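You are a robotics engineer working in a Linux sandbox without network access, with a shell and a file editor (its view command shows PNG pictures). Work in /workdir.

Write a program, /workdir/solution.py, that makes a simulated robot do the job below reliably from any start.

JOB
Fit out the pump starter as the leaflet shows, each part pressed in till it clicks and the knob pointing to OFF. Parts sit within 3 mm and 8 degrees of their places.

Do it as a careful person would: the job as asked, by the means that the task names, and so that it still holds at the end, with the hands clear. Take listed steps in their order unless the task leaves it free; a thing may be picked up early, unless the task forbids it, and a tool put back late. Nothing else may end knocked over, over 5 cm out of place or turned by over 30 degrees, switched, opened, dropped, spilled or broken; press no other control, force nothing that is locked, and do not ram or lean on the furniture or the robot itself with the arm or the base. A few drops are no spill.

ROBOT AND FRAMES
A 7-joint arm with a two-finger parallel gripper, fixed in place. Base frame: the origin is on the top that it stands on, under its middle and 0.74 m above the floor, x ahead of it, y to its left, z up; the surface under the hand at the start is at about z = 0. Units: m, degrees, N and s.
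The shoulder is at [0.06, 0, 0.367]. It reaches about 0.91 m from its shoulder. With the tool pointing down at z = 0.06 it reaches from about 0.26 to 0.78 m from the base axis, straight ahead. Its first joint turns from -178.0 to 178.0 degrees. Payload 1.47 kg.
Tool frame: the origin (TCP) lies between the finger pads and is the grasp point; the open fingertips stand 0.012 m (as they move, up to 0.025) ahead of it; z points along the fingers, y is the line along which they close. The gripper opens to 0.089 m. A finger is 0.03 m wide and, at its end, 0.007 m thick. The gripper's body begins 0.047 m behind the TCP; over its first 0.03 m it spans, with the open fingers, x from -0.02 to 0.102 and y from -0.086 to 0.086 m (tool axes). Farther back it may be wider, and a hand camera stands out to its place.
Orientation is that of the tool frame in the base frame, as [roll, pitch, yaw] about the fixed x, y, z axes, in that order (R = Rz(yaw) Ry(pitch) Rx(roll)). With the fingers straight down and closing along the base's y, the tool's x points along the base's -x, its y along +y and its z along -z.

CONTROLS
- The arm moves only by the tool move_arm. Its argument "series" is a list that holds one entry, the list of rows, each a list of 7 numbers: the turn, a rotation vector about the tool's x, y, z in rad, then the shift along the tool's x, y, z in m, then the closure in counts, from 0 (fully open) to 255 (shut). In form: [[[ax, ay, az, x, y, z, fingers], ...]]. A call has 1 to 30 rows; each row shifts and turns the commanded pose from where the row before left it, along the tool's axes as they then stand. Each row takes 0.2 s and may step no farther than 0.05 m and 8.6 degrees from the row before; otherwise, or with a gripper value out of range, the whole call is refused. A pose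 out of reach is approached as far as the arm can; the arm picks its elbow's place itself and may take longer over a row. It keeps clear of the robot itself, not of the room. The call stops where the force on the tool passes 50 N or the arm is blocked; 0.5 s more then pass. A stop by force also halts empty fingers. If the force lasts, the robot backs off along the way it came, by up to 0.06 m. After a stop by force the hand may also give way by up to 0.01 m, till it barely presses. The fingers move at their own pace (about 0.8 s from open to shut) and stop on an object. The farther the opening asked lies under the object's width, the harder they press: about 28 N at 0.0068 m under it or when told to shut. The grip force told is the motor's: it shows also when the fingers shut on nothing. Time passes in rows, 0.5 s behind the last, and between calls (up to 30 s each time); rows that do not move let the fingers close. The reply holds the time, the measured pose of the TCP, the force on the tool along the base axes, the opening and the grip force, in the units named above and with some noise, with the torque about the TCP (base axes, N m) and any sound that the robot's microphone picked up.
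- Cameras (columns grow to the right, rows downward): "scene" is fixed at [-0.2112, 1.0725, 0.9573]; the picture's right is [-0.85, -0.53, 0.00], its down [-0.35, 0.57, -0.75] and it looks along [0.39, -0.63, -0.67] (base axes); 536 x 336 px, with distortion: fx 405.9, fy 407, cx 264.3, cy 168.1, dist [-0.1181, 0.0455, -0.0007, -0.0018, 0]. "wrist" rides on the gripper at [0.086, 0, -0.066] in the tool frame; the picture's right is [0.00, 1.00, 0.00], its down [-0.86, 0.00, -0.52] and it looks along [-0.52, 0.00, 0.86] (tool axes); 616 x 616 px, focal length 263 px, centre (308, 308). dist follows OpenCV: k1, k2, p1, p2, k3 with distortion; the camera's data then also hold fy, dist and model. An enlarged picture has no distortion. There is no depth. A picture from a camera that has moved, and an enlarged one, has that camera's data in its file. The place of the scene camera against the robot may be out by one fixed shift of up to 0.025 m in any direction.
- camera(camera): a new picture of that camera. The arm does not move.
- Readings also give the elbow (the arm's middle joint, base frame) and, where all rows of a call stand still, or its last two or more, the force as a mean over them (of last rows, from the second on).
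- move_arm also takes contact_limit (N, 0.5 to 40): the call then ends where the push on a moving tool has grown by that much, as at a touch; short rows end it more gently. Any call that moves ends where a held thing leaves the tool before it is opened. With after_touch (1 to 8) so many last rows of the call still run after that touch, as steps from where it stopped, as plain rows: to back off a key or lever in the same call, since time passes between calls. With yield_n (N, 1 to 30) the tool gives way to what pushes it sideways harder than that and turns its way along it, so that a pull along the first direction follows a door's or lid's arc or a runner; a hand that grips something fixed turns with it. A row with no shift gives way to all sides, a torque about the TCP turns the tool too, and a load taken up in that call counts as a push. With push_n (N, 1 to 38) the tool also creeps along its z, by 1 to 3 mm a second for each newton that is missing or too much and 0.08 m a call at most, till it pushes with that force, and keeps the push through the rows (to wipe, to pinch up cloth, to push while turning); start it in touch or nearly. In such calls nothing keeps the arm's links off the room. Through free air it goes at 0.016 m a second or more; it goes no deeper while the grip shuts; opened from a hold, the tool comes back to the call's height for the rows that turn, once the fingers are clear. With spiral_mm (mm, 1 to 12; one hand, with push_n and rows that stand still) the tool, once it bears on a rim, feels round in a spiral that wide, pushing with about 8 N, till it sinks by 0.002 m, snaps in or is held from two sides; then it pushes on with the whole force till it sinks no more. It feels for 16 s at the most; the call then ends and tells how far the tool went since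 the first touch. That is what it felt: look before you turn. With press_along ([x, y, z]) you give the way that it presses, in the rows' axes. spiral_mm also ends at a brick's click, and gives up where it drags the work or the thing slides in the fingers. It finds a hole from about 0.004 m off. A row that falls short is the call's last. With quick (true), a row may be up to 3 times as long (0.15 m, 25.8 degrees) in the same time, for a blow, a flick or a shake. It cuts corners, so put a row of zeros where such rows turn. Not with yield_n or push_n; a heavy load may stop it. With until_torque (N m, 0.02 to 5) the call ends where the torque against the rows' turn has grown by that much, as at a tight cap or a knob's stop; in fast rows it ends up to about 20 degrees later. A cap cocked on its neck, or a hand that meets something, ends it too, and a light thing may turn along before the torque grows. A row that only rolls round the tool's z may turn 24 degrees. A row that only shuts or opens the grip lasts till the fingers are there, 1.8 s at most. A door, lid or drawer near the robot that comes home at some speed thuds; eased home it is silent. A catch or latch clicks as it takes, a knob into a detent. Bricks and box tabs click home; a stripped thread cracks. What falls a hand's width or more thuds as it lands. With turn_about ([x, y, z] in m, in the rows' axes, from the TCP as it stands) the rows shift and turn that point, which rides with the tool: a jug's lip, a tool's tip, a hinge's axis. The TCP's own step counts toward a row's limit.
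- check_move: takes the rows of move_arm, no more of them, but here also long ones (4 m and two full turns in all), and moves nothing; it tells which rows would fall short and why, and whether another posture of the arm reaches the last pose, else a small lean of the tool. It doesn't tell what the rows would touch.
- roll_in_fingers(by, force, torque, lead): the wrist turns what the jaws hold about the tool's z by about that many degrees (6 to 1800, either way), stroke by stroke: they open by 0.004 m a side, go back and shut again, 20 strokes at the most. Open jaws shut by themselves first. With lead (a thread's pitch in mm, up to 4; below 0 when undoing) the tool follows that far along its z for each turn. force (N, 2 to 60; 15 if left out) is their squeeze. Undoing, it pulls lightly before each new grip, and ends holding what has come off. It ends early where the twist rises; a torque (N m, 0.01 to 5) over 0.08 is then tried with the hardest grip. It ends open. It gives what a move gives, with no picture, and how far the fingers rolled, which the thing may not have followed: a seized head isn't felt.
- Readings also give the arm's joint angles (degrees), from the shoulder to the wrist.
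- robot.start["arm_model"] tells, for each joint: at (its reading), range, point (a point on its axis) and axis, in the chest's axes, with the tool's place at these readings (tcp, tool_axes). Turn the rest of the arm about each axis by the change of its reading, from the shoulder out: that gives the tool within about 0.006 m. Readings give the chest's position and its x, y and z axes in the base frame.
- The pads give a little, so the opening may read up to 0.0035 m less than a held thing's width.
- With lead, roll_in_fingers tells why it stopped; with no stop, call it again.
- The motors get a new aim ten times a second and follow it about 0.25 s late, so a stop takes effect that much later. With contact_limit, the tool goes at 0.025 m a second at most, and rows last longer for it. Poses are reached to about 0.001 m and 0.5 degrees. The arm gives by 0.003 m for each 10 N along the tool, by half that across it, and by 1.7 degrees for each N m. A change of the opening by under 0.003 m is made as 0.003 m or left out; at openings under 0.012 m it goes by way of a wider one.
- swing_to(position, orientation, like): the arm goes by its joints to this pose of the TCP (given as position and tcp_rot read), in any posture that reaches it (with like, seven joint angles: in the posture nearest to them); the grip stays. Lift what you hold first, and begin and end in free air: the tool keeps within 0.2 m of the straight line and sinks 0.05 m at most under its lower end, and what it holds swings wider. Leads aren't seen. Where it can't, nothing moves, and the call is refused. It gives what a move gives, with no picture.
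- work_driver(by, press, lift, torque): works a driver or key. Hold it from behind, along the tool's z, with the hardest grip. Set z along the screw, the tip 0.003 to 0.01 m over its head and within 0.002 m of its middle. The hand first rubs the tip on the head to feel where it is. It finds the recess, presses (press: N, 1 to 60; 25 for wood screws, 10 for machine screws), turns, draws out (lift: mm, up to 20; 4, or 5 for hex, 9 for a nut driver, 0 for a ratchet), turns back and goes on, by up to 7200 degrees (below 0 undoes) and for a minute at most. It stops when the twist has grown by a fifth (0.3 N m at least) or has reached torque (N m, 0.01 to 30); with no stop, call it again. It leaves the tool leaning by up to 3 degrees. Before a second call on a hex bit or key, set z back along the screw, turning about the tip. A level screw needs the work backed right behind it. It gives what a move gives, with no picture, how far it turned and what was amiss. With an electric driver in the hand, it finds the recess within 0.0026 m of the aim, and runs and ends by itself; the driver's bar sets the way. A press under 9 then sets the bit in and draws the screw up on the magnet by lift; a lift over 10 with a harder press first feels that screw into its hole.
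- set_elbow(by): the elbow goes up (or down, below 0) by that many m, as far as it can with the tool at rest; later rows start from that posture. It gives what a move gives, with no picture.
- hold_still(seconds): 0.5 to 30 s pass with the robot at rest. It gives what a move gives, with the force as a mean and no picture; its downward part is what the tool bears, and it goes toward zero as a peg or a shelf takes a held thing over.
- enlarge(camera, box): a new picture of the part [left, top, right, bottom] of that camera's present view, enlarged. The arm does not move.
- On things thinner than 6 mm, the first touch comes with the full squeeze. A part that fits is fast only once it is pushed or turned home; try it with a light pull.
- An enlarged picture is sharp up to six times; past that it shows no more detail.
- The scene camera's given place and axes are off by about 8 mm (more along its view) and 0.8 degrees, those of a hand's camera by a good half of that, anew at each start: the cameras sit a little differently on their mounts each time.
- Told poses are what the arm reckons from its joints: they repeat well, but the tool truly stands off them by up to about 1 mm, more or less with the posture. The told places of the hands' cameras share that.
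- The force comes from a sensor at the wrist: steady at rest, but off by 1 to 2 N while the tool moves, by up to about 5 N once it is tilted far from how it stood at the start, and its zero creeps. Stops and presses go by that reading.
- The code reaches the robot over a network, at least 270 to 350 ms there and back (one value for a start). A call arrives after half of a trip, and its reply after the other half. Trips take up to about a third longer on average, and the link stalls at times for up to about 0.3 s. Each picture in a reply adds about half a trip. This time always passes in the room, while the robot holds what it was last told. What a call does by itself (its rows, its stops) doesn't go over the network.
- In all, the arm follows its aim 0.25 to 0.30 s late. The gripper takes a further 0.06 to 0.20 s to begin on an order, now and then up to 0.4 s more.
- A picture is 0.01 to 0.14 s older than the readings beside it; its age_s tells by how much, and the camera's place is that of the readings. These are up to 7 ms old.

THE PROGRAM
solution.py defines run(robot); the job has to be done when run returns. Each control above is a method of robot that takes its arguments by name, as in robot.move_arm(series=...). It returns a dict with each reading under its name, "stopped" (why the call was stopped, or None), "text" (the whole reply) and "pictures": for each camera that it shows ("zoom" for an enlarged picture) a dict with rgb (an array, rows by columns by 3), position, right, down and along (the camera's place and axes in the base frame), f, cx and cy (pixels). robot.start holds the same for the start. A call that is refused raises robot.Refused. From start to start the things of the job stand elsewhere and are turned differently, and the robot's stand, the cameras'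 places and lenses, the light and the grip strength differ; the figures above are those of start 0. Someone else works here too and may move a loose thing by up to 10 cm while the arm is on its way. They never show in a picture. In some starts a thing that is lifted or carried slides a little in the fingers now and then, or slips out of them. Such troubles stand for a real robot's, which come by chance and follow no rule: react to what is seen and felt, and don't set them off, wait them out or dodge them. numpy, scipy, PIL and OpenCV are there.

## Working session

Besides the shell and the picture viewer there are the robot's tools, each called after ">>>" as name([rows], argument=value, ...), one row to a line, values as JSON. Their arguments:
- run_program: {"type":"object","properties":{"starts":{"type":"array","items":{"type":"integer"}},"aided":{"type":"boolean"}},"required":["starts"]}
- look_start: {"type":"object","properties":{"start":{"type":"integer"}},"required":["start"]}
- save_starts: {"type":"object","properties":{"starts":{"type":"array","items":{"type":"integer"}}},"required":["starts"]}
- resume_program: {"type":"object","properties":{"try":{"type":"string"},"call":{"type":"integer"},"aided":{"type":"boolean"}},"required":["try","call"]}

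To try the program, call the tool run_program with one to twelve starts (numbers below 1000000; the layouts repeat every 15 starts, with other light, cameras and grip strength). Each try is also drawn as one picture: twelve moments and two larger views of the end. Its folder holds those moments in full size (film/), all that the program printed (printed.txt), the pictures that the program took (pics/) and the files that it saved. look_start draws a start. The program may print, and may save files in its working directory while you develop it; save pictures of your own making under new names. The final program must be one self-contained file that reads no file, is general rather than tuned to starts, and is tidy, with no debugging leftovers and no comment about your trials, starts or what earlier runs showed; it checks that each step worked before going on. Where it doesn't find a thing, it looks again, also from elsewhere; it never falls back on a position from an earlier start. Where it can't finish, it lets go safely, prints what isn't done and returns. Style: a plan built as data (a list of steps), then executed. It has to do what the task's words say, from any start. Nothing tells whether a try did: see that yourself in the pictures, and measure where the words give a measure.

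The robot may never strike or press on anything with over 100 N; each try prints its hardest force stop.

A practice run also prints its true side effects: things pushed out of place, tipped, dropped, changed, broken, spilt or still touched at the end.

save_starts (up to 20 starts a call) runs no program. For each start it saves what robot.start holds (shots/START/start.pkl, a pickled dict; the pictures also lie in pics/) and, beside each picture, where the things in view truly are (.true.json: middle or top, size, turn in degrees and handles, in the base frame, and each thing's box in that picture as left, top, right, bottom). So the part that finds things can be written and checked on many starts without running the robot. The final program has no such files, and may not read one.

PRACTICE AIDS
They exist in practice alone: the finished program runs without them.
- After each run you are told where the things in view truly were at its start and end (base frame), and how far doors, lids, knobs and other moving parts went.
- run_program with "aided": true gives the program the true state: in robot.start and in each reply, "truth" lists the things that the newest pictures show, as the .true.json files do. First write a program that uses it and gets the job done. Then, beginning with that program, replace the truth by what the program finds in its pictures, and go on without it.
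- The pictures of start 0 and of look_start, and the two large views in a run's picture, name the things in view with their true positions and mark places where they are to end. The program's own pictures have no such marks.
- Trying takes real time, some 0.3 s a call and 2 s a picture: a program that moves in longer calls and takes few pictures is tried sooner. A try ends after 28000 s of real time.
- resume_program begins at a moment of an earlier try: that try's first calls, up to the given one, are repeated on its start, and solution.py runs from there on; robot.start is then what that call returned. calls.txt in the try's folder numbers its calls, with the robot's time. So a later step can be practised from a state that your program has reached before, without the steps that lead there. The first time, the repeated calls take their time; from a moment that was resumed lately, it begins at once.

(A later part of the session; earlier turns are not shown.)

View /tmp/a.png

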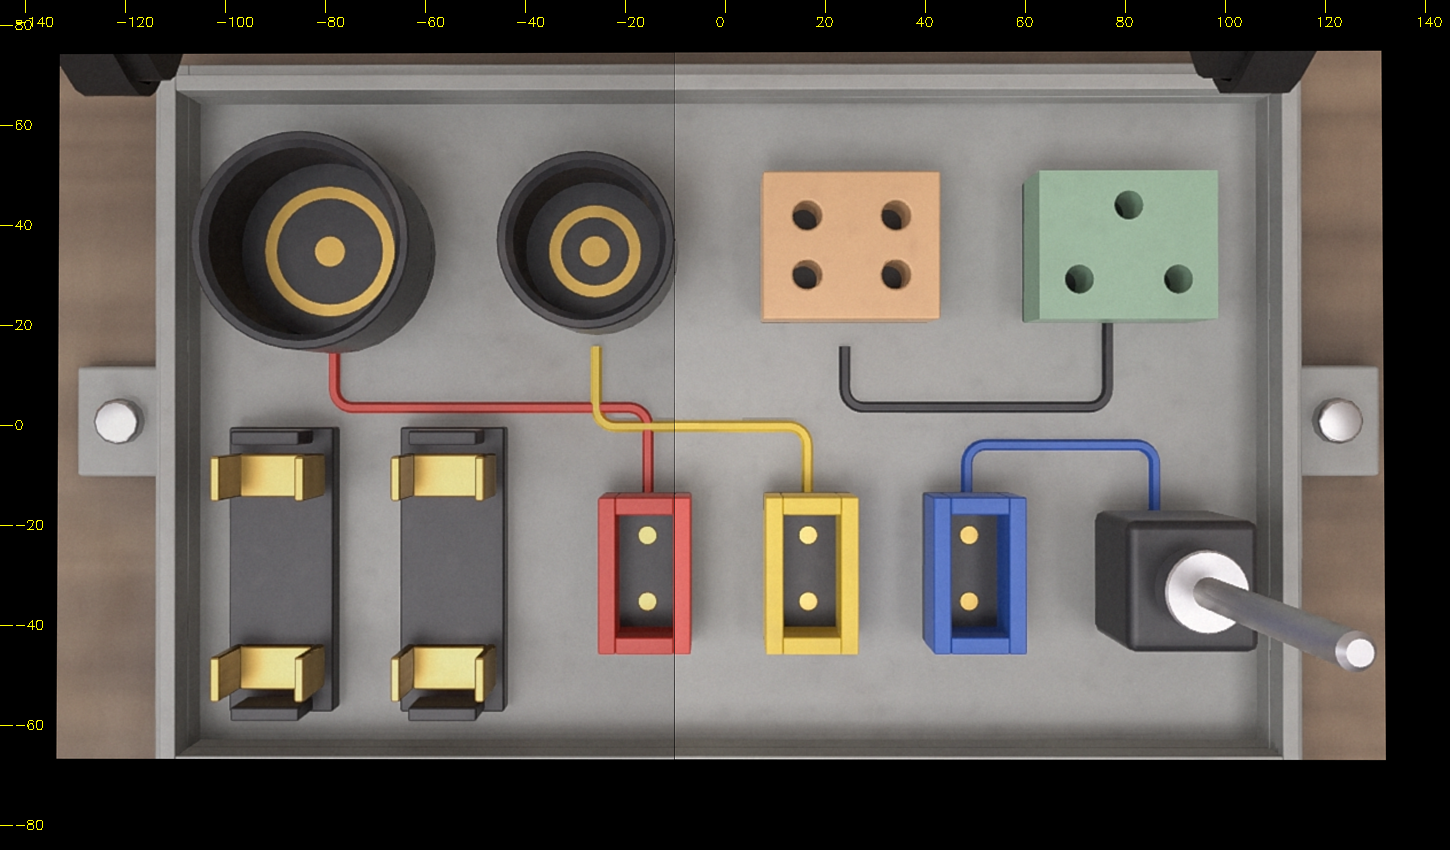

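View /tmp/b.png

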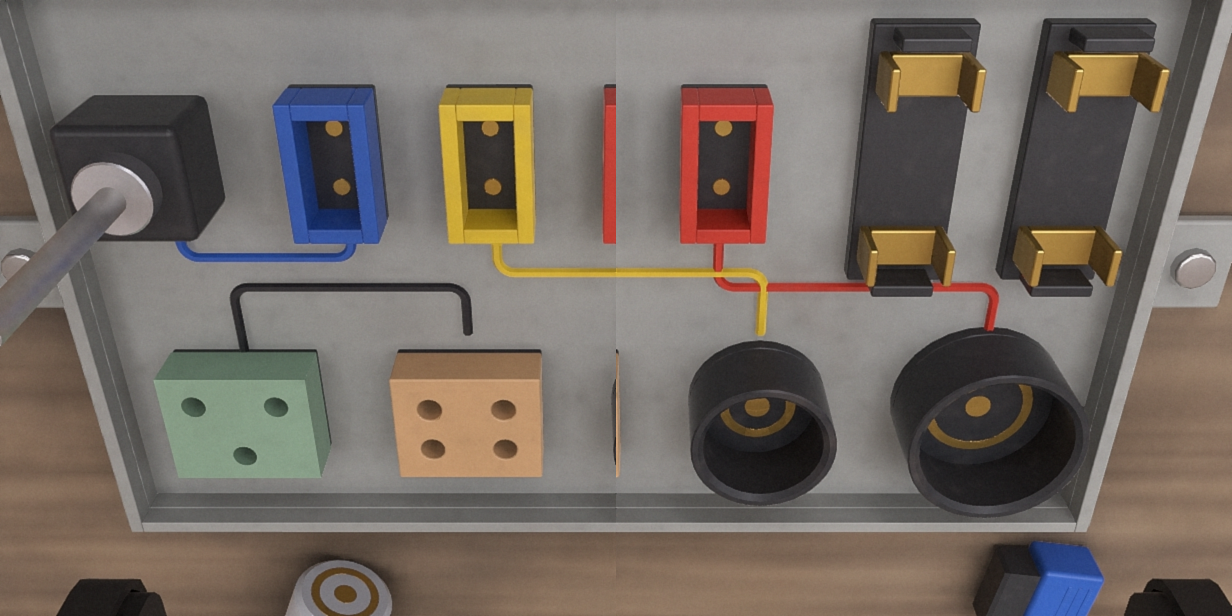

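```bash
mkdir -p /workdir/src; cd /workdir/src; cat > a_head.py <<'E'
"""Fit out the pump starter as its leaflet shows.

The hand camera is calibrated on the starter's base, and every thing is found by fitting a
model of its shape to pictures. A part that lies on its side is stood up on a free spot of the
bench, taken from above, looked at in the fingers and pressed home. The cover and the knob follow.
"""
import itertools
import math
from dataclasses import dataclass, field

import cv2
import numpy as np
from scipy import ndimage
from scipy.spatial import ConvexHull
from scipy.spatial.transform import Rotation

MM = 1e-3
X, Y, Z = np.eye(3)


# ---------------------------------------------------------------------------------------------
# Poses (4 x 4 matrices)
# ---------------------------------------------------------------------------------------------

def unit(v):
    return v / max(np.linalg.norm(v), 1e-12)


def turn_by(rotvec):
    return cv2.Rodrigues(np.asarray(rotvec, float))[0]


def turn_of(rot):
    return Rotation.from_matrix(rot).as_rotvec()


def turn(axis, degrees):
    return turn_by(np.asarray(axis, float) * math.radians(degrees))


def pose(place=(0, 0, 0), rot=np.eye(3)):
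    out = np.eye(4)
    out[:3, :3], out[:3, 3] = rot, place
    return out


def inverse(frame):
    return pose(-frame[:3, :3].T @ frame[:3, 3], frame[:3, :3].T)


def carry(frame, points):
    return np.asarray(points, float) @ frame[:3, :3].T + frame[:3, 3]


def shifted(frame, by):
    return pose(frame[:3, 3] + by, frame[:3, :3])


def nudged(frame, step):
    """The pose shifted by step[:3] and turned by step[3:] about its own origin."""
    return pose(frame[:3, 3] + step[:3], turn_by(step[3:]) @ frame[:3, :3])


def step_between(a, b):
    return np.r_[b[:3, 3] - a[:3, 3], turn_of(b[:3, :3] @ a[:3, :3].T)]


def gap_between(a, b):
    """Distance (m) and angle (degrees) between two poses."""
    step = step_between(a, b)
    return np.linalg.norm(step[:3]), math.degrees(np.linalg.norm(step[3:]))


def heading(v):
    return math.degrees(math.atan2(v[1], v[0]))


def angle_between(a, b):
    return math.degrees(math.acos(np.clip(unit(a) @ unit(b), -1, 1)))


def spread(shift_mm, turn_degrees):
    """Standard deviations of a pose: three shifts and three turns."""
    return np.r_[np.broadcast_to(shift_mm, 3) * MM, np.radians(np.broadcast_to(turn_degrees, 3))]


E
cat > b_shapes.py <<'E'
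# ---------------------------------------------------------------------------------------------
# Shapes (given in mm, kept in m)
# ---------------------------------------------------------------------------------------------

class Solid:
    """A convex piece of a thing."""

    def __init__(self, points_mm, paint=None, outlined=True):
        hull = ConvexHull(np.asarray(points_mm, float) * MM)
        self.paint, self.outlined = paint, outlined
        self.corners = hull.points[hull.vertices]
        _, first = np.unique(hull.equations.round(6), axis=0, return_index=True)
        self.planes = hull.equations[first]
        face, side = np.nonzero(hull.neighbors > np.arange(len(hull.neighbors))[:, None])
        normals = np.stack([hull.equations[face, :3], hull.equations[hull.neighbors[face, side], :3]], 1)
        ends = np.stack([hull.simplices[face, (side + 1) % 3], hull.simplices[face, (side + 2) % 3]], 1)
        bent = (normals[:, 0] * normals[:, 1]).sum(1) < 0.9999
        self.edges, self.edge_normals = hull.points[ends[bent]], normals[bent]

    def outline(self, eye):
        facing = (self.edge_normals * (eye - self.edges[:, :1])).sum(2) > 0
        return self.edges[facing[:, 0] != facing[:, 1]]

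    def hides(self, points, eye, grow=-0.15 * MM):
        """Which points have this solid between themselves and the eye."""
        near = points @ self.planes[:, :3].T + self.planes[:, 3] - grow
        far = eye @ self.planes[:, :3].T + self.planes[:, 3] - grow
        cut = near / np.where(np.abs(near - far) < 1e-12, 1e-12, near - far)
        enter = np.where(near > 0, np.where(far < 0, cut, 2), 0).max(1)
        leave = np.where((far > 0) & (near <= 0), cut, 1).min(1)
        return enter < leave


def block(size, z, paint=None, at=(0, 0), rounding=0, outlined=True):
    """A box of that size in x and y between the two heights z, with rounded edges if asked."""
    half = np.array([size[0], size[1], z[1] - z[0]]) / 2 - rounding
    bulge = [rounding * unit(np.array(v)) for v in itertools.product((0, 1.0), repeat=3) if any(v)]
    middle = np.array([*at, (z[0] + z[1]) / 2])
    points = [middle + (half + b) * s for s in itertools.product((-1, 1), repeat=3) for b in bulge]
    return Solid(np.unique(points, axis=0), paint, outlined)


def circle(diameter, z, at=(0, 0), sides=32):
    a = np.linspace(0, 2 * np.pi, sides, endpoint=False)
    return np.c_[at[0] + diameter / 2 * np.cos(a), at[1] + diameter / 2 * np.sin(a), np.full(sides, z)]


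def rectangle(size, z, at=(0, 0)):
    return np.array([[at[0] + sx * size[0] / 2, at[1] + sy * size[1] / 2, z]
                     for sx, sy in ((-1, -1), (1, -1), (1, 1), (-1, 1))])


def lathe(profile, paint=None, at=(0, 0), sides=32, rot=np.eye(3), outlined=True):
    """A turned piece from its (diameter, height) pairs."""
    return Solid(np.vstack([circle(d, z, at, sides) for d, z in profile]) @ rot.T, paint, outlined)


class Shape:
    """Solids, and lines on them where the colour changes: (closed polygon, the way it faces)."""

    def __init__(self, solids, lines=()):
        self.solids = solids
        self.lines = [(np.stack([p, np.roll(p, -1, 0)], 1) * MM, facing) for p, facing in lines]
        self.corners = np.vstack([s.corners for s in solids])
        self.low, self.high = self.corners.min(0), self.corners.max(0)
        self.middle = (self.low + self.high) / 2
        self.radius = np.linalg.norm(self.corners - self.middle, axis=1).max()

    def contour(self, eye, spacing):
        """Points on the edges that the eye sees, and the edges' directions there."""
        edges = [s.outline(eye) for s in self.solids if s.outlined]
        edges += [e for e, facing in self.lines if facing is None or unit(eye - e[0, 0]) @ facing > 0.2]
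        edges = np.concatenate(edges)
        along = edges[:, 1] - edges[:, 0]
        length = np.linalg.norm(along, axis=1)
        run = np.cumsum(length)
        marks = np.arange(spacing / 2, run[-1], spacing)
        k = np.searchsorted(run, marks)
        points = edges[k, 1] - along[k] * ((run[k] - marks) / length[k])[:, None]
        seen = ~self.hides(points, eye)
        return points[seen], (along[k] / length[k, None])[seen]

    def hides(self, points, eye, grow=-0.15 * MM):
        return np.any([s.hides(points, eye, grow) for s in self.solids], axis=0)


E
cat > d_view.py <<'E'
# ---------------------------------------------------------------------------------------------
# Pictures and the fitting of shapes to their edges
# ---------------------------------------------------------------------------------------------

class View:
    """A picture with its camera. Screens are (shape, pose) pairs that stand in the way."""

    def __init__(self, picture, mount=np.zeros(6), screens=()):
        self.rgb = np.ascontiguousarray(picture["rgb"])
        self.f = picture["f"]
        self.centre = np.array([picture["cx"], picture["cy"]]) - 0.5
        axes = np.column_stack([picture[k] for k in ("right", "down", "along")])
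        self.told = pose(picture["position"], Rotation.from_matrix(axes).as_matrix())
        self.size = np.array(self.rgb.shape[1::-1])
        self.screens = list(screens)
        self.remount(mount)
        light = np.log(cv2.GaussianBlur(self.rgb.astype(np.float32), (0, 0), 0.7) + 25)
        self.tones = light @ np.float32([[0.33, 0.9, -0.45], [0.34, -0.9, -0.45], [0.33, 0, 0.9]])

    def remount(self, mount):
        """Correct the told camera pose by a step in the camera's own axes."""
        self.frame = self.told @ pose(mount[:3], turn_by(mount[3:]))
        self.eye = self.frame[:3, 3]

    def project(self, points):
        local = (points - self.eye) @ self.frame[:3, :3]
        return local[..., :2] / np.maximum(local[..., 2:], 1e-3) * self.f + self.centre

    def on_level(self, pixels, z):
        """Where the rays of these pixels meet the level plane at height z."""
        flat = (np.asarray(pixels, float) - self.centre) / self.f
        rays = np.concatenate([flat, np.ones_like(flat[..., :1])], -1) @ self.frame[:3, :3].T
        return self.eye + rays * (z - self.eye[2]) / np.minimum(rays[..., 2:], -1e-3)

    def scale_at(self, point):
        """Pixels per metre."""
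        return self.f / max((point - self.eye) @ self.frame[:3, 2], 0.02)

    def holds(self, pixels, border=0):
        return ((pixels >= border) & (pixels <= self.size - 1 - border)).all(-1)

    def screened(self, points):
        hidden = np.zeros(len(points), bool)
        for shape, frame in self.screens:
            back = inverse(frame)
            hidden |= shape.hides(carry(back, points), carry(back, self.eye), grow=0.8 * MM)
        return hidden


class EdgeMatch:
    """The steps of colour that a view shows across a shape's expected contour."""
    CHOICES = 3

    def __init__(self, view, shape, frame, reach):
        scale = view.scale_at(carry(frame, shape.middle))
        spacing = max(3 / scale, shape.radius / 32)
        points, along = shape.contour(carry(inverse(frame), view.eye), spacing)
        world = carry(frame, points)
        pixels = view.project(world)
        tangent = view.project(carry(frame, points + along * 1e-4)) - pixels
        speed = np.linalg.norm(tangent, axis=1)
        keep = view.holds(pixels, 4) & (speed > 0.2e-4 * scale) & ~view.screened(world)
        self.view, self.scale, self.points, self.pixels = view, scale, points[keep], pixels[keep]
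        self.seen = keep.mean() if len(keep) else 0
        tangent = tangent[keep] / speed[keep, None]
        self.normals = tangent[:, ::-1] * [1, -1]
        self.offsets = self.strength = np.zeros((0, self.CHOICES))
        if keep.any():
            self.scan(tangent, max(3, int(reach * scale + 1)))

    def scan(self, tangent, half):
        across = np.arange(-half - 2, half + 3)
        grid = (self.pixels[:, None, None] + self.normals[:, None, None] * across[:, None]
                + tangent[:, None, None] * np.array([-1.5, 0, 1.5])[:, None, None]).astype(np.float32)
        strips = cv2.remap(self.view.tones, grid.reshape(len(grid), -1, 2), None, cv2.INTER_LINEAR,
                           borderMode=cv2.BORDER_REPLICATE).reshape(len(grid), 3, -1, 3).mean(1)
        slope = np.linalg.norm(strips[:, 2:] - strips[:, :-2], axis=2)
        before, here, after = slope[:, :-2], slope[:, 1:-1], slope[:, 2:]
        peaks = np.where((here > before) & (here >= after) & (here > 0.035), here, 0)
        place = across[2:-2] + 0.5 * (after - before) / np.maximum(2 * here - before - after, 1e-6)
        best = np.argsort(-peaks, axis=1)[:, :self.CHOICES]
        self.offsets = np.take_along_axis(place, best, 1)
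        peaks = np.take_along_axis(peaks, best, 1)
        self.strength = np.minimum(peaks / 0.12, 1) * peaks / np.maximum(peaks[:, :1], 1e-6)

    def moved(self, frame):
        """How far the contour has moved across itself at this pose, in pixels."""
        return ((self.view.project(carry(frame, self.points)) - self.pixels) * self.normals).sum(1)

    def misses(self, frame, tolerance):
        """For each point: the way to its likeliest step (m) and the trust in that step."""
        ways = (self.offsets - self.moved(frame)[:, None]) / self.scale
        trust = self.strength / (1 + (ways / max(tolerance, 0.7 / self.scale)) ** 2) ** 2
        k = trust.argmax(1)[:, None]
        return np.take_along_axis(ways, k, 1)[:, 0], np.take_along_axis(trust, k, 1)[:, 0]

    def slopes(self, frame):
        """How the contour moves (m) with a step of the thing, and with a step of the camera."""
        camera = self.view.frame[:3, :3]
        world = carry(frame, self.points)
        local = (world - self.view.eye) @ camera
        pull = np.c_[self.normals, -(self.normals * local[:, :2]).sum(1) / local[:, 2]]
        pull *= self.view.f / self.scale / local[:, 2:]
        outer = pull @ camera.T
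        return np.c_[outer, np.cross(world - frame[:3, 3], outer)], -np.c_[pull, np.cross(local, pull)]


@dataclass
class Fit:
    frame: np.ndarray
    agreement: float  # the share of the visible contour that lies on an edge of the pictures
    seen: float  # the share of the contour that is in view
    mount: np.ndarray = None


EDGE_NOISE = 0.5 * MM


def fit_edges(shape, frame, views, leeway, reaches_mm=(5, 2.5, 1.2, 0.7), expected=None, mount=None):
    """Move the shape till its contour lies on the views' edges.

    leeway is how far the pose may lie from the expected one, in the base's axes. Given a mount,
    the correction of the camera's place on the hand is fitted too.
    """
    expected = frame if expected is None else expected
    stiffness = 1 / np.r_[leeway, spread(6, 0.6)] ** 2
    n = 6 if mount is None else 12
    for reach in np.array(reaches_mm) * MM:
        matches = [EdgeMatch(view, shape, frame, reach) for view in views]
        for tolerance in reach * np.array([1, 0.7, 0.5, 0.35, 0.3]):
            off = np.r_[step_between(expected, frame), () if mount is None else mount]
            normal, pull = np.diag(stiffness[:n]), -stiffness[:n] * off
            for match in matches:
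                ways, trust = match.misses(frame, tolerance)
                slopes = np.hstack(match.slopes(frame))[:, :n]
                weight = trust / (EDGE_NOISE ** 2 + (1.5 / match.scale) ** 2)
                normal += slopes.T @ (slopes * weight[:, None])
                pull += slopes.T @ (ways * weight)
            step = np.linalg.solve(normal, pull)
            frame = nudged(frame, step[:6])
            if mount is not None:
                mount = mount + step[6:]
                for view in views:
                    view.remount(mount)
    on_edge = []
    for match in matches:
        ways, trust = match.misses(frame, 0.5 * MM)
        on_edge.append((np.abs(ways) < 0.25 * MM + 0.7 / match.scale) & (trust > 0.1))
    on_edge = np.concatenate(on_edge)
    return Fit(frame, on_edge.mean() if len(on_edge) > 15 else 0.0, max(m.seen for m in matches), mount)


E
cd ../dev; cat > L.py <<'E'
import glob,json,pickle,sys,time
from PIL import Image
for _f in sorted(glob.glob('/workdir/src/[a-z]_*.py')): exec(compile(open(_f).read(),_f,'exec'))
np.set_printoptions(precision=2,suppress=True,linewidth=170)
def loadpic(f):
    j=json.load(open(f[:-4]+'.json')); j['rgb']=np.array(Image.open(f).convert('RGB')); return j
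def overlay(view,items,img=None,col=(0,255,255),up=1):
    img=cv2.resize(view.rgb,None,fx=up,fy=up,interpolation=cv2.INTER_CUBIC) if img is None else img
    for shape,frame in items:
        sc=view.scale_at(carry(frame,shape.middle))
        pts,_=shape.contour(carry(inverse(frame),view.eye),3/sc/up)
        w=carry(frame,pts); w=w[~view.screened(w)]
        for u,v in (view.project(w)+0.5)*up-0.5:
            if 0<=u<img.shape[1]-1 and 0<=v<img.shape[0]-1: img[int(round(v)),int(round(u))]=col
    return img
def sheet(ims,cols,out='/tmp/a.png',size=None):
    if size: ims=[cv2.resize(i,(size,size*i.shape[0]//i.shape[1]),interpolation=cv2.INTER_AREA) for i in ims]
    h=max(i.shape[0] for i in ims);w=max(i.shape[1] for i in ims)
    W=np.zeros((h*((len(ims)+cols-1)//cols),w*cols,3),np.uint8)
    for k,i in enumerate(ims): W[k//cols*h:k//cols*h+i.shape[0],k%cols*w:k%cols*w+i.shape[1]]=i
    Image.fromarray(W).save(out)
def fit_dims(make,p0,views,frames,leeway=None,reaches=(2,1.2,0.7,0.5),sig=3.0):
    """offline: fit shape parameters (mm); frames: one per group of views"""
    p=np.array(p0,float);frames=list(frames)
    for reach in np.array(reaches)*MM:
      for rep in range(2):
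        S=make(p)
        if leeway is not None: frames=[fit_edges(S,f,vs,leeway,[reach/MM]).frame for f,vs in zip(frames,views)]
        Sd=[make(p+0.02*e) for e in np.eye(len(p))]
        rows=[];rhs=[]
        for g,(f,vs) in enumerate(zip(frames,views)):
          for v in vs:
            m=EdgeMatch(v,S,f,reach)
            if len(m.points)<5: continue
            ways,trust=m.misses(f,reach*0.4);eye=carry(inverse(f),v.eye)
            def segs(S): return np.concatenate([s.outline(eye) for s in S.solids if s.outlined]+[e for e,fa in S.lines])
            def sd(S):
                E=v.project(carry(f,segs(S)));a=E[:,0];d=E[:,1]-E[:,0];q=m.pixels[:,None]-a
                t=np.clip((q*d).sum(2)/np.maximum((d*d).sum(1),1e-9),0,1);r=q-t[...,None]*d
                k=(r*r).sum(2).argmin(1);return -(r[np.arange(len(k)),k]*m.normals).sum(1)/m.scale
            J=np.array([sd(s)/0.02 for s in Sd]).T
            JP=np.zeros((len(J),6*len(frames)))
            if leeway is not None: JP[:,6*g:6*g+6]=m.slopes(f)[0]*leeway
            w=np.sqrt(trust)/EDGE_NOISE;rows.append(np.c_[J,JP]*w[:,None]);rhs.append(ways*w)
        A=np.vstack(rows);b=np.concatenate(rhs);n=A.shape[1]
        pr=np.r_[np.ones(len(p))/np.array(sig)**2,np.ones(n-len(p))]
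        N=A.T@A+np.diag(pr)
        x=np.linalg.solve(N,A.T@b+pr*np.r_[np.array(p0)-p,np.zeros(n-len(p))]);p+=x[:len(p)]
        if leeway is not None: frames=[nudged(f,x[len(p)+6*g:len(p)+6*g+6]*leeway) for g,f in enumerate(frames)]
    return p,frames,np.sqrt(np.diag(np.linalg.inv(N)))[:len(p)]
E
cat > cal3.py <<'E'
from L import *
fs=sorted(glob.glob('../runs/005_start10/pics/0[0-3]*zoom.png'))+[f'../runs/003_start10/pics/{k}.png' for k in('017_zoom','020_zoom','024_zoom','028_zoom','002_wrist')]
he=np.load('he10.npy');V=[View(loadpic(f),he) for f in fs]
dummy=[block((120,80),(-2,-1),outlined=False)]
holes=[(25+a,36+b) for a in(-9,9) for b in(-6,6)]+[(71,30),(91,30),(81,45)]
B=pose([0.3182,0.170,0],turn(Z,-90))
S=Shape(dummy,[(circle(6,21.5,h),Z) for h in holes]+[(rectangle((36,30),21.5,(x,36)),Z) for x in(25,81)])
F=fit_edges(S,B,V,spread([5,5,5],[.3,.3,2]),(1.5,1,0.7,0.5),mount=he);B=F.frame;print(B[:3,3]*1000,F.agreement,F.mount[:3]*1000,np.degrees(F.mount[3:]),np.degrees(turn_of(B[:3,:3])))
pickle.dump((B,F.mount),open('b10.pkl','wb'))
def C(name,d,z,x,y,r=(3,2,1.2,0.7,0.5)):
    p,_,s=fit_dims(lambda p:Shape(dummy,[(circle(p[0],p[1],p[2:]),Z)]),[d,z,x,y],[V],[B],reaches=r);print(name,p)
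def Rr(name,a,b,z,x,y,r=(2,1.2,0.7,0.5)):
    p,_,s=fit_dims(lambda p:Shape(dummy,[(rectangle(p[:2],p[2],p[3:]),Z)]),[a,b,z,x,y],[V],[B],reaches=r);print(name,p)
for h in holes: C('hole',6,21.5,*h,r=(1,0.7,0.5))
for x in(25,81): Rr('pin',36,30,21.5,x,36)
for x in(-17,17,51):
    Rr('link out',18,32,21,x,-30);Rr('link in',11,25,21,x,-30)
    for y in (-37,-23): C('dot',3.6,10,x,y)
C('cap ring',28,10,-83,36);C('dot',6.4,10,-83,36);C('cap ring',19.5,10,-27,36);C('dot',6.4,10,-27,36)
C('cap out',43,28,-83,36);C('cap in',38,28,-83,36);C('cap out',35,26,-27,36);C('cap in',30,26,-27,36)
C('collar',16,34,91,-30);C('shaft',6,76,91,-30,(5,3,2,1,0.7));C('lug',8,5,130,0);C('lug',8,5,-130,0)
Rr('rim',230,140,20,0,0,(4,3,2,1,0.7));Rr('rim in',223,133,20,0,0);Rr('foot',240,150,8,0,0,(3,2,1,0.7))
for x in(-93,-57): Rr('fuse plate',22,60,10,x,-30)
E
python3 cal3.py
```

```text
[318.49 169.34  -0.24] 0.9204511724547343 [-2.39 -4.24  3.42] [ 0.45 -0.21  0.1 ] [ -0.17  -0.33 -89.99]
hole [ 5.45 21.59 16.04 30.04]
hole [ 5.45 21.56 16.06 42.02]
hole [ 5.48 21.55 33.98 30.03]
hole [ 5.51 21.49 34.02 42.03]
hole [ 5.14 21.57 70.98 29.04]
hole [ 5.15 21.48 90.98 29.03]
hole [ 5.13 21.5  80.96 44.  ]
pin [35.99 29.98 21.48 24.98 36.  ]
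pin [36.17 30.17 21.51 80.98 36.02]
link out [ 18.89  31.83  21.68 -16.89 -30.77]
link in [ 11.5   24.48  22.   -17.01 -30.83]
dot [  3.79  11.47 -16.95 -37.79]
dot [  3.83  11.26 -16.95 -23.86]
link out [ 18.97  31.84  21.73  16.98 -30.82]
link in [ 11.46  24.52  21.85  17.02 -30.85]
dot [  3.85  11.22  16.99 -37.85]
dot [  3.86  11.08  17.01 -23.9 ]
link out [ 18.85  31.7   21.52  50.93 -30.86]
link in [ 11.58  24.53  21.73  50.98 -30.88]
dot [  3.84  11.14  50.94 -37.87]
dot [  3.89  10.94  50.95 -23.92]
cap ring [ 27.71  11.88 -83.94  36.17]
dot [  6.51  11.94 -83.89  36.19]
cap ring [ 19.63  11.84 -27.92  36.09]
dot [  6.5   11.8  -27.92  36.11]
cap out [ 41.32  29.81 -82.89  36.54]
cap in [ 37.81  27.9  -83.52  36.19]
cap out [ 33.99  26.82 -26.96  36.32]
cap in [ 29.93  27.68 -27.54  35.77]
collar [ 16.02  35.13  90.88 -31.86]
shaft [  6.48  76.31  90.7  -31.67]
lug [  8.55   5.65 131.78  -0.16]
lug [   8.59    6.21 -131.38    0.04]
rim [232.28 142.13  19.7   -0.11   0.1 ]
rim in [225.92 135.87  19.34  -0.14   0.08]
foot [240.03 150.09   7.27  -0.    -0.26]
fuse plate [ 21.67  59.88   9.39 -93.61 -30.74]
fuse plate [ 21.15  59.93   9.55 -57.35 -30.8 ]
```

```bash
cd /workdir/dev; cat > cal4.py <<'E'
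from L import *
fs=sorted(glob.glob('../runs/005_start10/pics/0[0-3]*zoom.png'))+[f'../runs/003_start10/pics/{k}.png' for k in('017_zoom','020_zoom','024_zoom','028_zoom','002_wrist')]
B,he=pickle.load(open('b10.pkl','rb'));V=[View(loadpic(f),he) for f in fs]
dummy=[block((120,80),(-2,-1),outlined=False)]
holes=[(25+a,36+b) for a in(-9,9) for b in(-6,6)]+[(71,29),(91,29),(81,44)]
S=Shape(dummy,[(circle(5.4 if h[0]<50 else 5.1,21.5,h),Z) for h in holes]+[(rectangle((36,30),21.5,(x,36)),Z) for x in(25,81)]+[(rectangle((240,150),7.3),Z)]+[(rectangle((11.5,24.5),21.8,(x,-31)),Z) for x in(-17,17,51)])
F=fit_edges(S,B,V,spread([5,5,5],[.3,.3,2]),(1,0.7,0.5),mount=he);B=F.frame;print(B[:3,3]*1000,F.agreement,F.mount[:3]*1000,np.degrees(F.mount[3:]),np.degrees(turn_of(B[:3,:3])))
pickle.dump((B,F.mount),open('b10.pkl','wb'));he=F.mount
def G(name,mk,p0,r=(1.5,1,0.7,0.5),V=V):
    p,_,s=fit_dims(mk,p0,[V],[B],reaches=r);print(name,p,s);return mk(p)
out=[]
for x,d,z in((-84,43,30),(-28,35,28)):
    out.append(G('cup',lambda p:Shape([lathe([(p[0],p[4]),(p[0],p[1])],at=p[2:4])],[(circle(p[5],p[1],p[2:4]),Z)]),[d,z,x,36,8,d-5]))
out.append(G('shaft',lambda p:Shape([lathe([(p[0],36),(p[0],p[1]-1),(p[0]-2,p[1])],at=p[2:4],sides=16),lathe([(p[4],p[6]),(p[4],p[5])],at=p[2:4]),block((p[7],p[7]),(8,p[6]),at=p[2:4],rounding=1.5)]),[7,78,91,-32,16,35,31,26]))
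for x in(-94,-58):
  out.append(G('clips',lambda p:Shape([block((p[2],p[3]),(p[7],p[4]),at=(p[0]+sx*p[5],p[1]+sy*p[6])) for sx in(-1,1) for sy in(-1,1)]+[block((14,3),(10,p[8]),at=(p[0],p[1]+sy*p[9])) for sy in(-1,1)]+[block((22,60),(8,p[10]),at=p[:2])]),[x,-31,2,9,26,7.5,20,13,19,28,10],(2.5,1.5,1,0.7,0.5)))
out.append(G('rim',lambda p:Shape([block((240,150),(0,p[3]))],[(rectangle(p[:2],p[2]),Z),(rectangle(p[:2]-6,p[2]),Z)]),[232,142,19.5,7.5]))
out.append(S)
sheet([overlay(V[k],[(s,B) for s in out]) for k in(4,5,21)],3)
# parts
pic=lambda *k:[View(loadpic(f'../runs/004_start10/pics/{i:03d}_zoom.png'),he) for i in k]
def lie(c,yaw,R0,mid): 
    R=turn(Z,yaw)@R0;return pose(np.array(c)-R@np.array(mid)*MM,R)
LW=spread([5,5,3],[3,3,10]);ims=[]
def P(name,mk,p0,vs,fr,r=(1.5,1,0.7,0.5),sig=1.0):
    best=max((fit_edges(mk(np.array(p0,float)),f,vs,LW,(3,2,1,0.7)) for f in fr),key=lambda f:f.agreement)
    p,f,s=fit_dims(mk,p0,[vs],[best.frame],LW,reaches=r,sig=sig);S=mk(p);F=fit_edges(S,f[0],vs,LW,(0.7,))
    print(name,p,'\n    sd',s,round(F.agreement,2),carry(F.frame,S.middle)*1000,F.frame[:3,:3].round(3).tolist());ims.append(overlay(vs[-1],[(S,F.frame)]))
def alts(c,yaw,mid,R0s=(turn(X,90),turn(X,-90))): return [lie(c,yaw+d,R0,mid) for R0 in R0s for d in(0,90,180,270)]
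P('black',lambda p:Shape([lathe([(p[0]-2*p[2],0),(p[0],p[2]),(p[0],p[1]-p[3]),(p[0]-2*p[3],p[1])])]),[36,56,1.5,1.5],pic(2,5,7,10),alts([.198,.468,.018],65,[0,0,28]))
pin=lambda d,l,at:lathe([(d-2,0),(d,1),(d,l)],at=at,sides=10)
P('relay',lambda p:Shape([block(p[:2],(p[3],p[2]),rounding=1.2),block(p[4:6],(p[6],p[3]),rounding=0.4)]+[pin(p[7],p[6],(a,b)) for a in(-9,9) for b in(-6,6)]),[28.5,22,44,15,30,23,10,4.5],pic(20,22,25,27),alts([.354,.393,.011],-84,[0,0,22]))
P('trip',lambda p:Shape([block(p[:2],(p[3],p[2]),rounding=1.2),lathe([(p[4],p[2]),(p[4],p[5])],at=(0,p[6]),sides=20)]+[pin(p[7],p[3],a) for a in((-10,-7),(10,-7),(0,8))]),[32,26,38,10,8,42,4,4.2],pic(15,17),alts([.324,.635,.013],-1,[0,0,21]))
P('link',lambda p:Shape([block(p[:2],(p[3],p[2]),rounding=1.4),Solid(np.vstack([rectangle(p[4:6]-2*p[6],0),rectangle(p[4:6],p[6]),rectangle(p[4:6],p[3])]))]),[14,30,28,10,11,24,1],pic(30,32,35),alts([.393,.491,.007],-163,[0,0,14],(turn(Y,90),)))
P('knob',lambda p:Shape([lathe([(p[0],0),(p[0],p[1]-1),(p[0]-2,p[1])],sides=28),block((p[2],p[3]-10),(p[4],p[1]),at=(0,(p[3]+10)/2),rounding=1)],[(rectangle((p[5],p[6]),p[1]+0.1,(0,p[6]/2)),Z)]),[26,16,6,18,10,2,17],pic(39,41,44),[lie([.442,-.061,.008],-108+d,np.eye(3),[0,2.5,8]) for d in(0,90,180,270)])
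P('cover',lambda p:Shape([block((240,150),(0,p[0])),block(p[1:3],(p[0],80),rounding=1.5)],[(rectangle((240-2*p[3],150-2*p[3]),p[0]),Z),(circle(p[4],p[0]+p[12],p[6:8]),Z),(circle(p[5],p[0]+p[12],p[6:8]),Z),(rectangle((22,11),p[0],p[8:10]),Z),(rectangle((18,11),p[0],p[10:12]),Z)]),[66,70,14,6,24,10,91,-32,91,2,59,-32,0.5],pic(47,50,55,52) if 0 else [View(loadpic(f),he) for f in sorted(glob.glob('../runs/004_start10/pics/*zoom.png'))[-4:]],[lie([.239,-.14,0],-106,np.eye(3),[0,0,0])],r=(3,2,1.2,.7),sig=3.0)
sheet(ims,3,'/tmp/b.png',460)
E
python3 cal4.py
```

```text
[318.38 169.31  -0.16] 0.7428122399926043 [-2.43 -4.49  3.42] [ 0.39 -0.19  0.04] [ -0.48  -0.2  -89.91]
cup [ 42.73  30.37 -83.8   36.26   8.67  39.26] [0.03 0.04 0.02 0.02 0.07 0.04]
cup [ 35.03  28.6  -27.85  36.2    8.79  28.84] [0.03 0.05 0.02 0.02 0.08 0.04]
shaft [  5.97  79.87  90.83 -31.93  15.64  35.45  29.26  25.47] [0.04 0.29 0.02 0.02 0.07 0.13 0.08 0.04]
clips [-94.09 -30.65   1.49   8.59  25.91   8.45  20.01  12.92  20.92  28.16  12.34] [0.02 0.02 0.06 0.05 0.08 0.02 0.02 0.11 0.13 0.04 0.07]
clips [-58.04 -30.69   1.38   8.59  25.94   8.45  19.99  13.09  21.14  28.11  12.22] [0.01 0.02 0.05 0.05 0.08 0.02 0.02 0.11 0.09 0.03 0.06]
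rim [232.04 142.02  19.57   7.25] [0.04 0.03 0.03 0.05]
black [35.77 55.92  1.4   1.7 ] 
    sd [0.07 0.11 0.17 0.18] 0.97 [196.88 467.66  17.48] [[0.421, -0.059, 0.905], [0.897, -0.118, -0.425], [0.132, 0.991, 0.003]]
relay [28.78 21.56 43.76 14.97 29.32 23.   10.01  4.91] 
    sd [0.07 0.13 0.1  0.09 0.15 0.21 0.1  0.09] 0.97 [352.33 392.72  11.07] [[0.106, -0.014, -0.994], [-0.994, 0.005, -0.106], [0.006, 1.0, -0.014]]
trip [31.55 25.68 36.83 10.05  8.92 41.66  5.03  4.83] 
    sd [0.08 0.16 0.19 0.2  0.17 0.24 0.21 0.16] 1.0 [322.   634.8   12.64] [[1.0, 0.002, -0.018], [-0.018, -0.0, -1.0], [-0.002, 1.0, -0.0]]
link [13.93 29.92 27.82  9.85 11.06 23.89  0.85] 
    sd [0.2  0.11 0.11 0.11 0.2  0.11 0.23] 0.92 [391.08 490.54   6.67] [[-0.007, -0.289, 0.957], [-0.003, 0.957, 0.289], [-1.0, -0.001, -0.007]]
knob [25.76 15.91  5.81 17.78  9.84  2.24 17.1 ] 
    sd [0.07 0.14 0.18 0.14 0.85 0.1  0.21] 0.97 [440.57 -60.61   8.18] [[-0.309, 0.951, 0.003], [-0.951, -0.309, -0.015], [-0.013, -0.008, 1.0]]
cover [ 62.97  68.69  15.26   6.07  23.67   9.89  90.75 -32.02  90.83   2.    58.9  -31.92  -0.14] 
    sd [0.25 0.21 0.13 0.03 0.16 0.23 0.14 0.1  0.15 0.1  0.13 0.1  0.29] 0.96 [ 238.15 -140.23   39.39] [[-0.278, 0.961, -0.0], [-0.961, -0.278, 0.001], [0.001, 0.001, 1.0]]
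```

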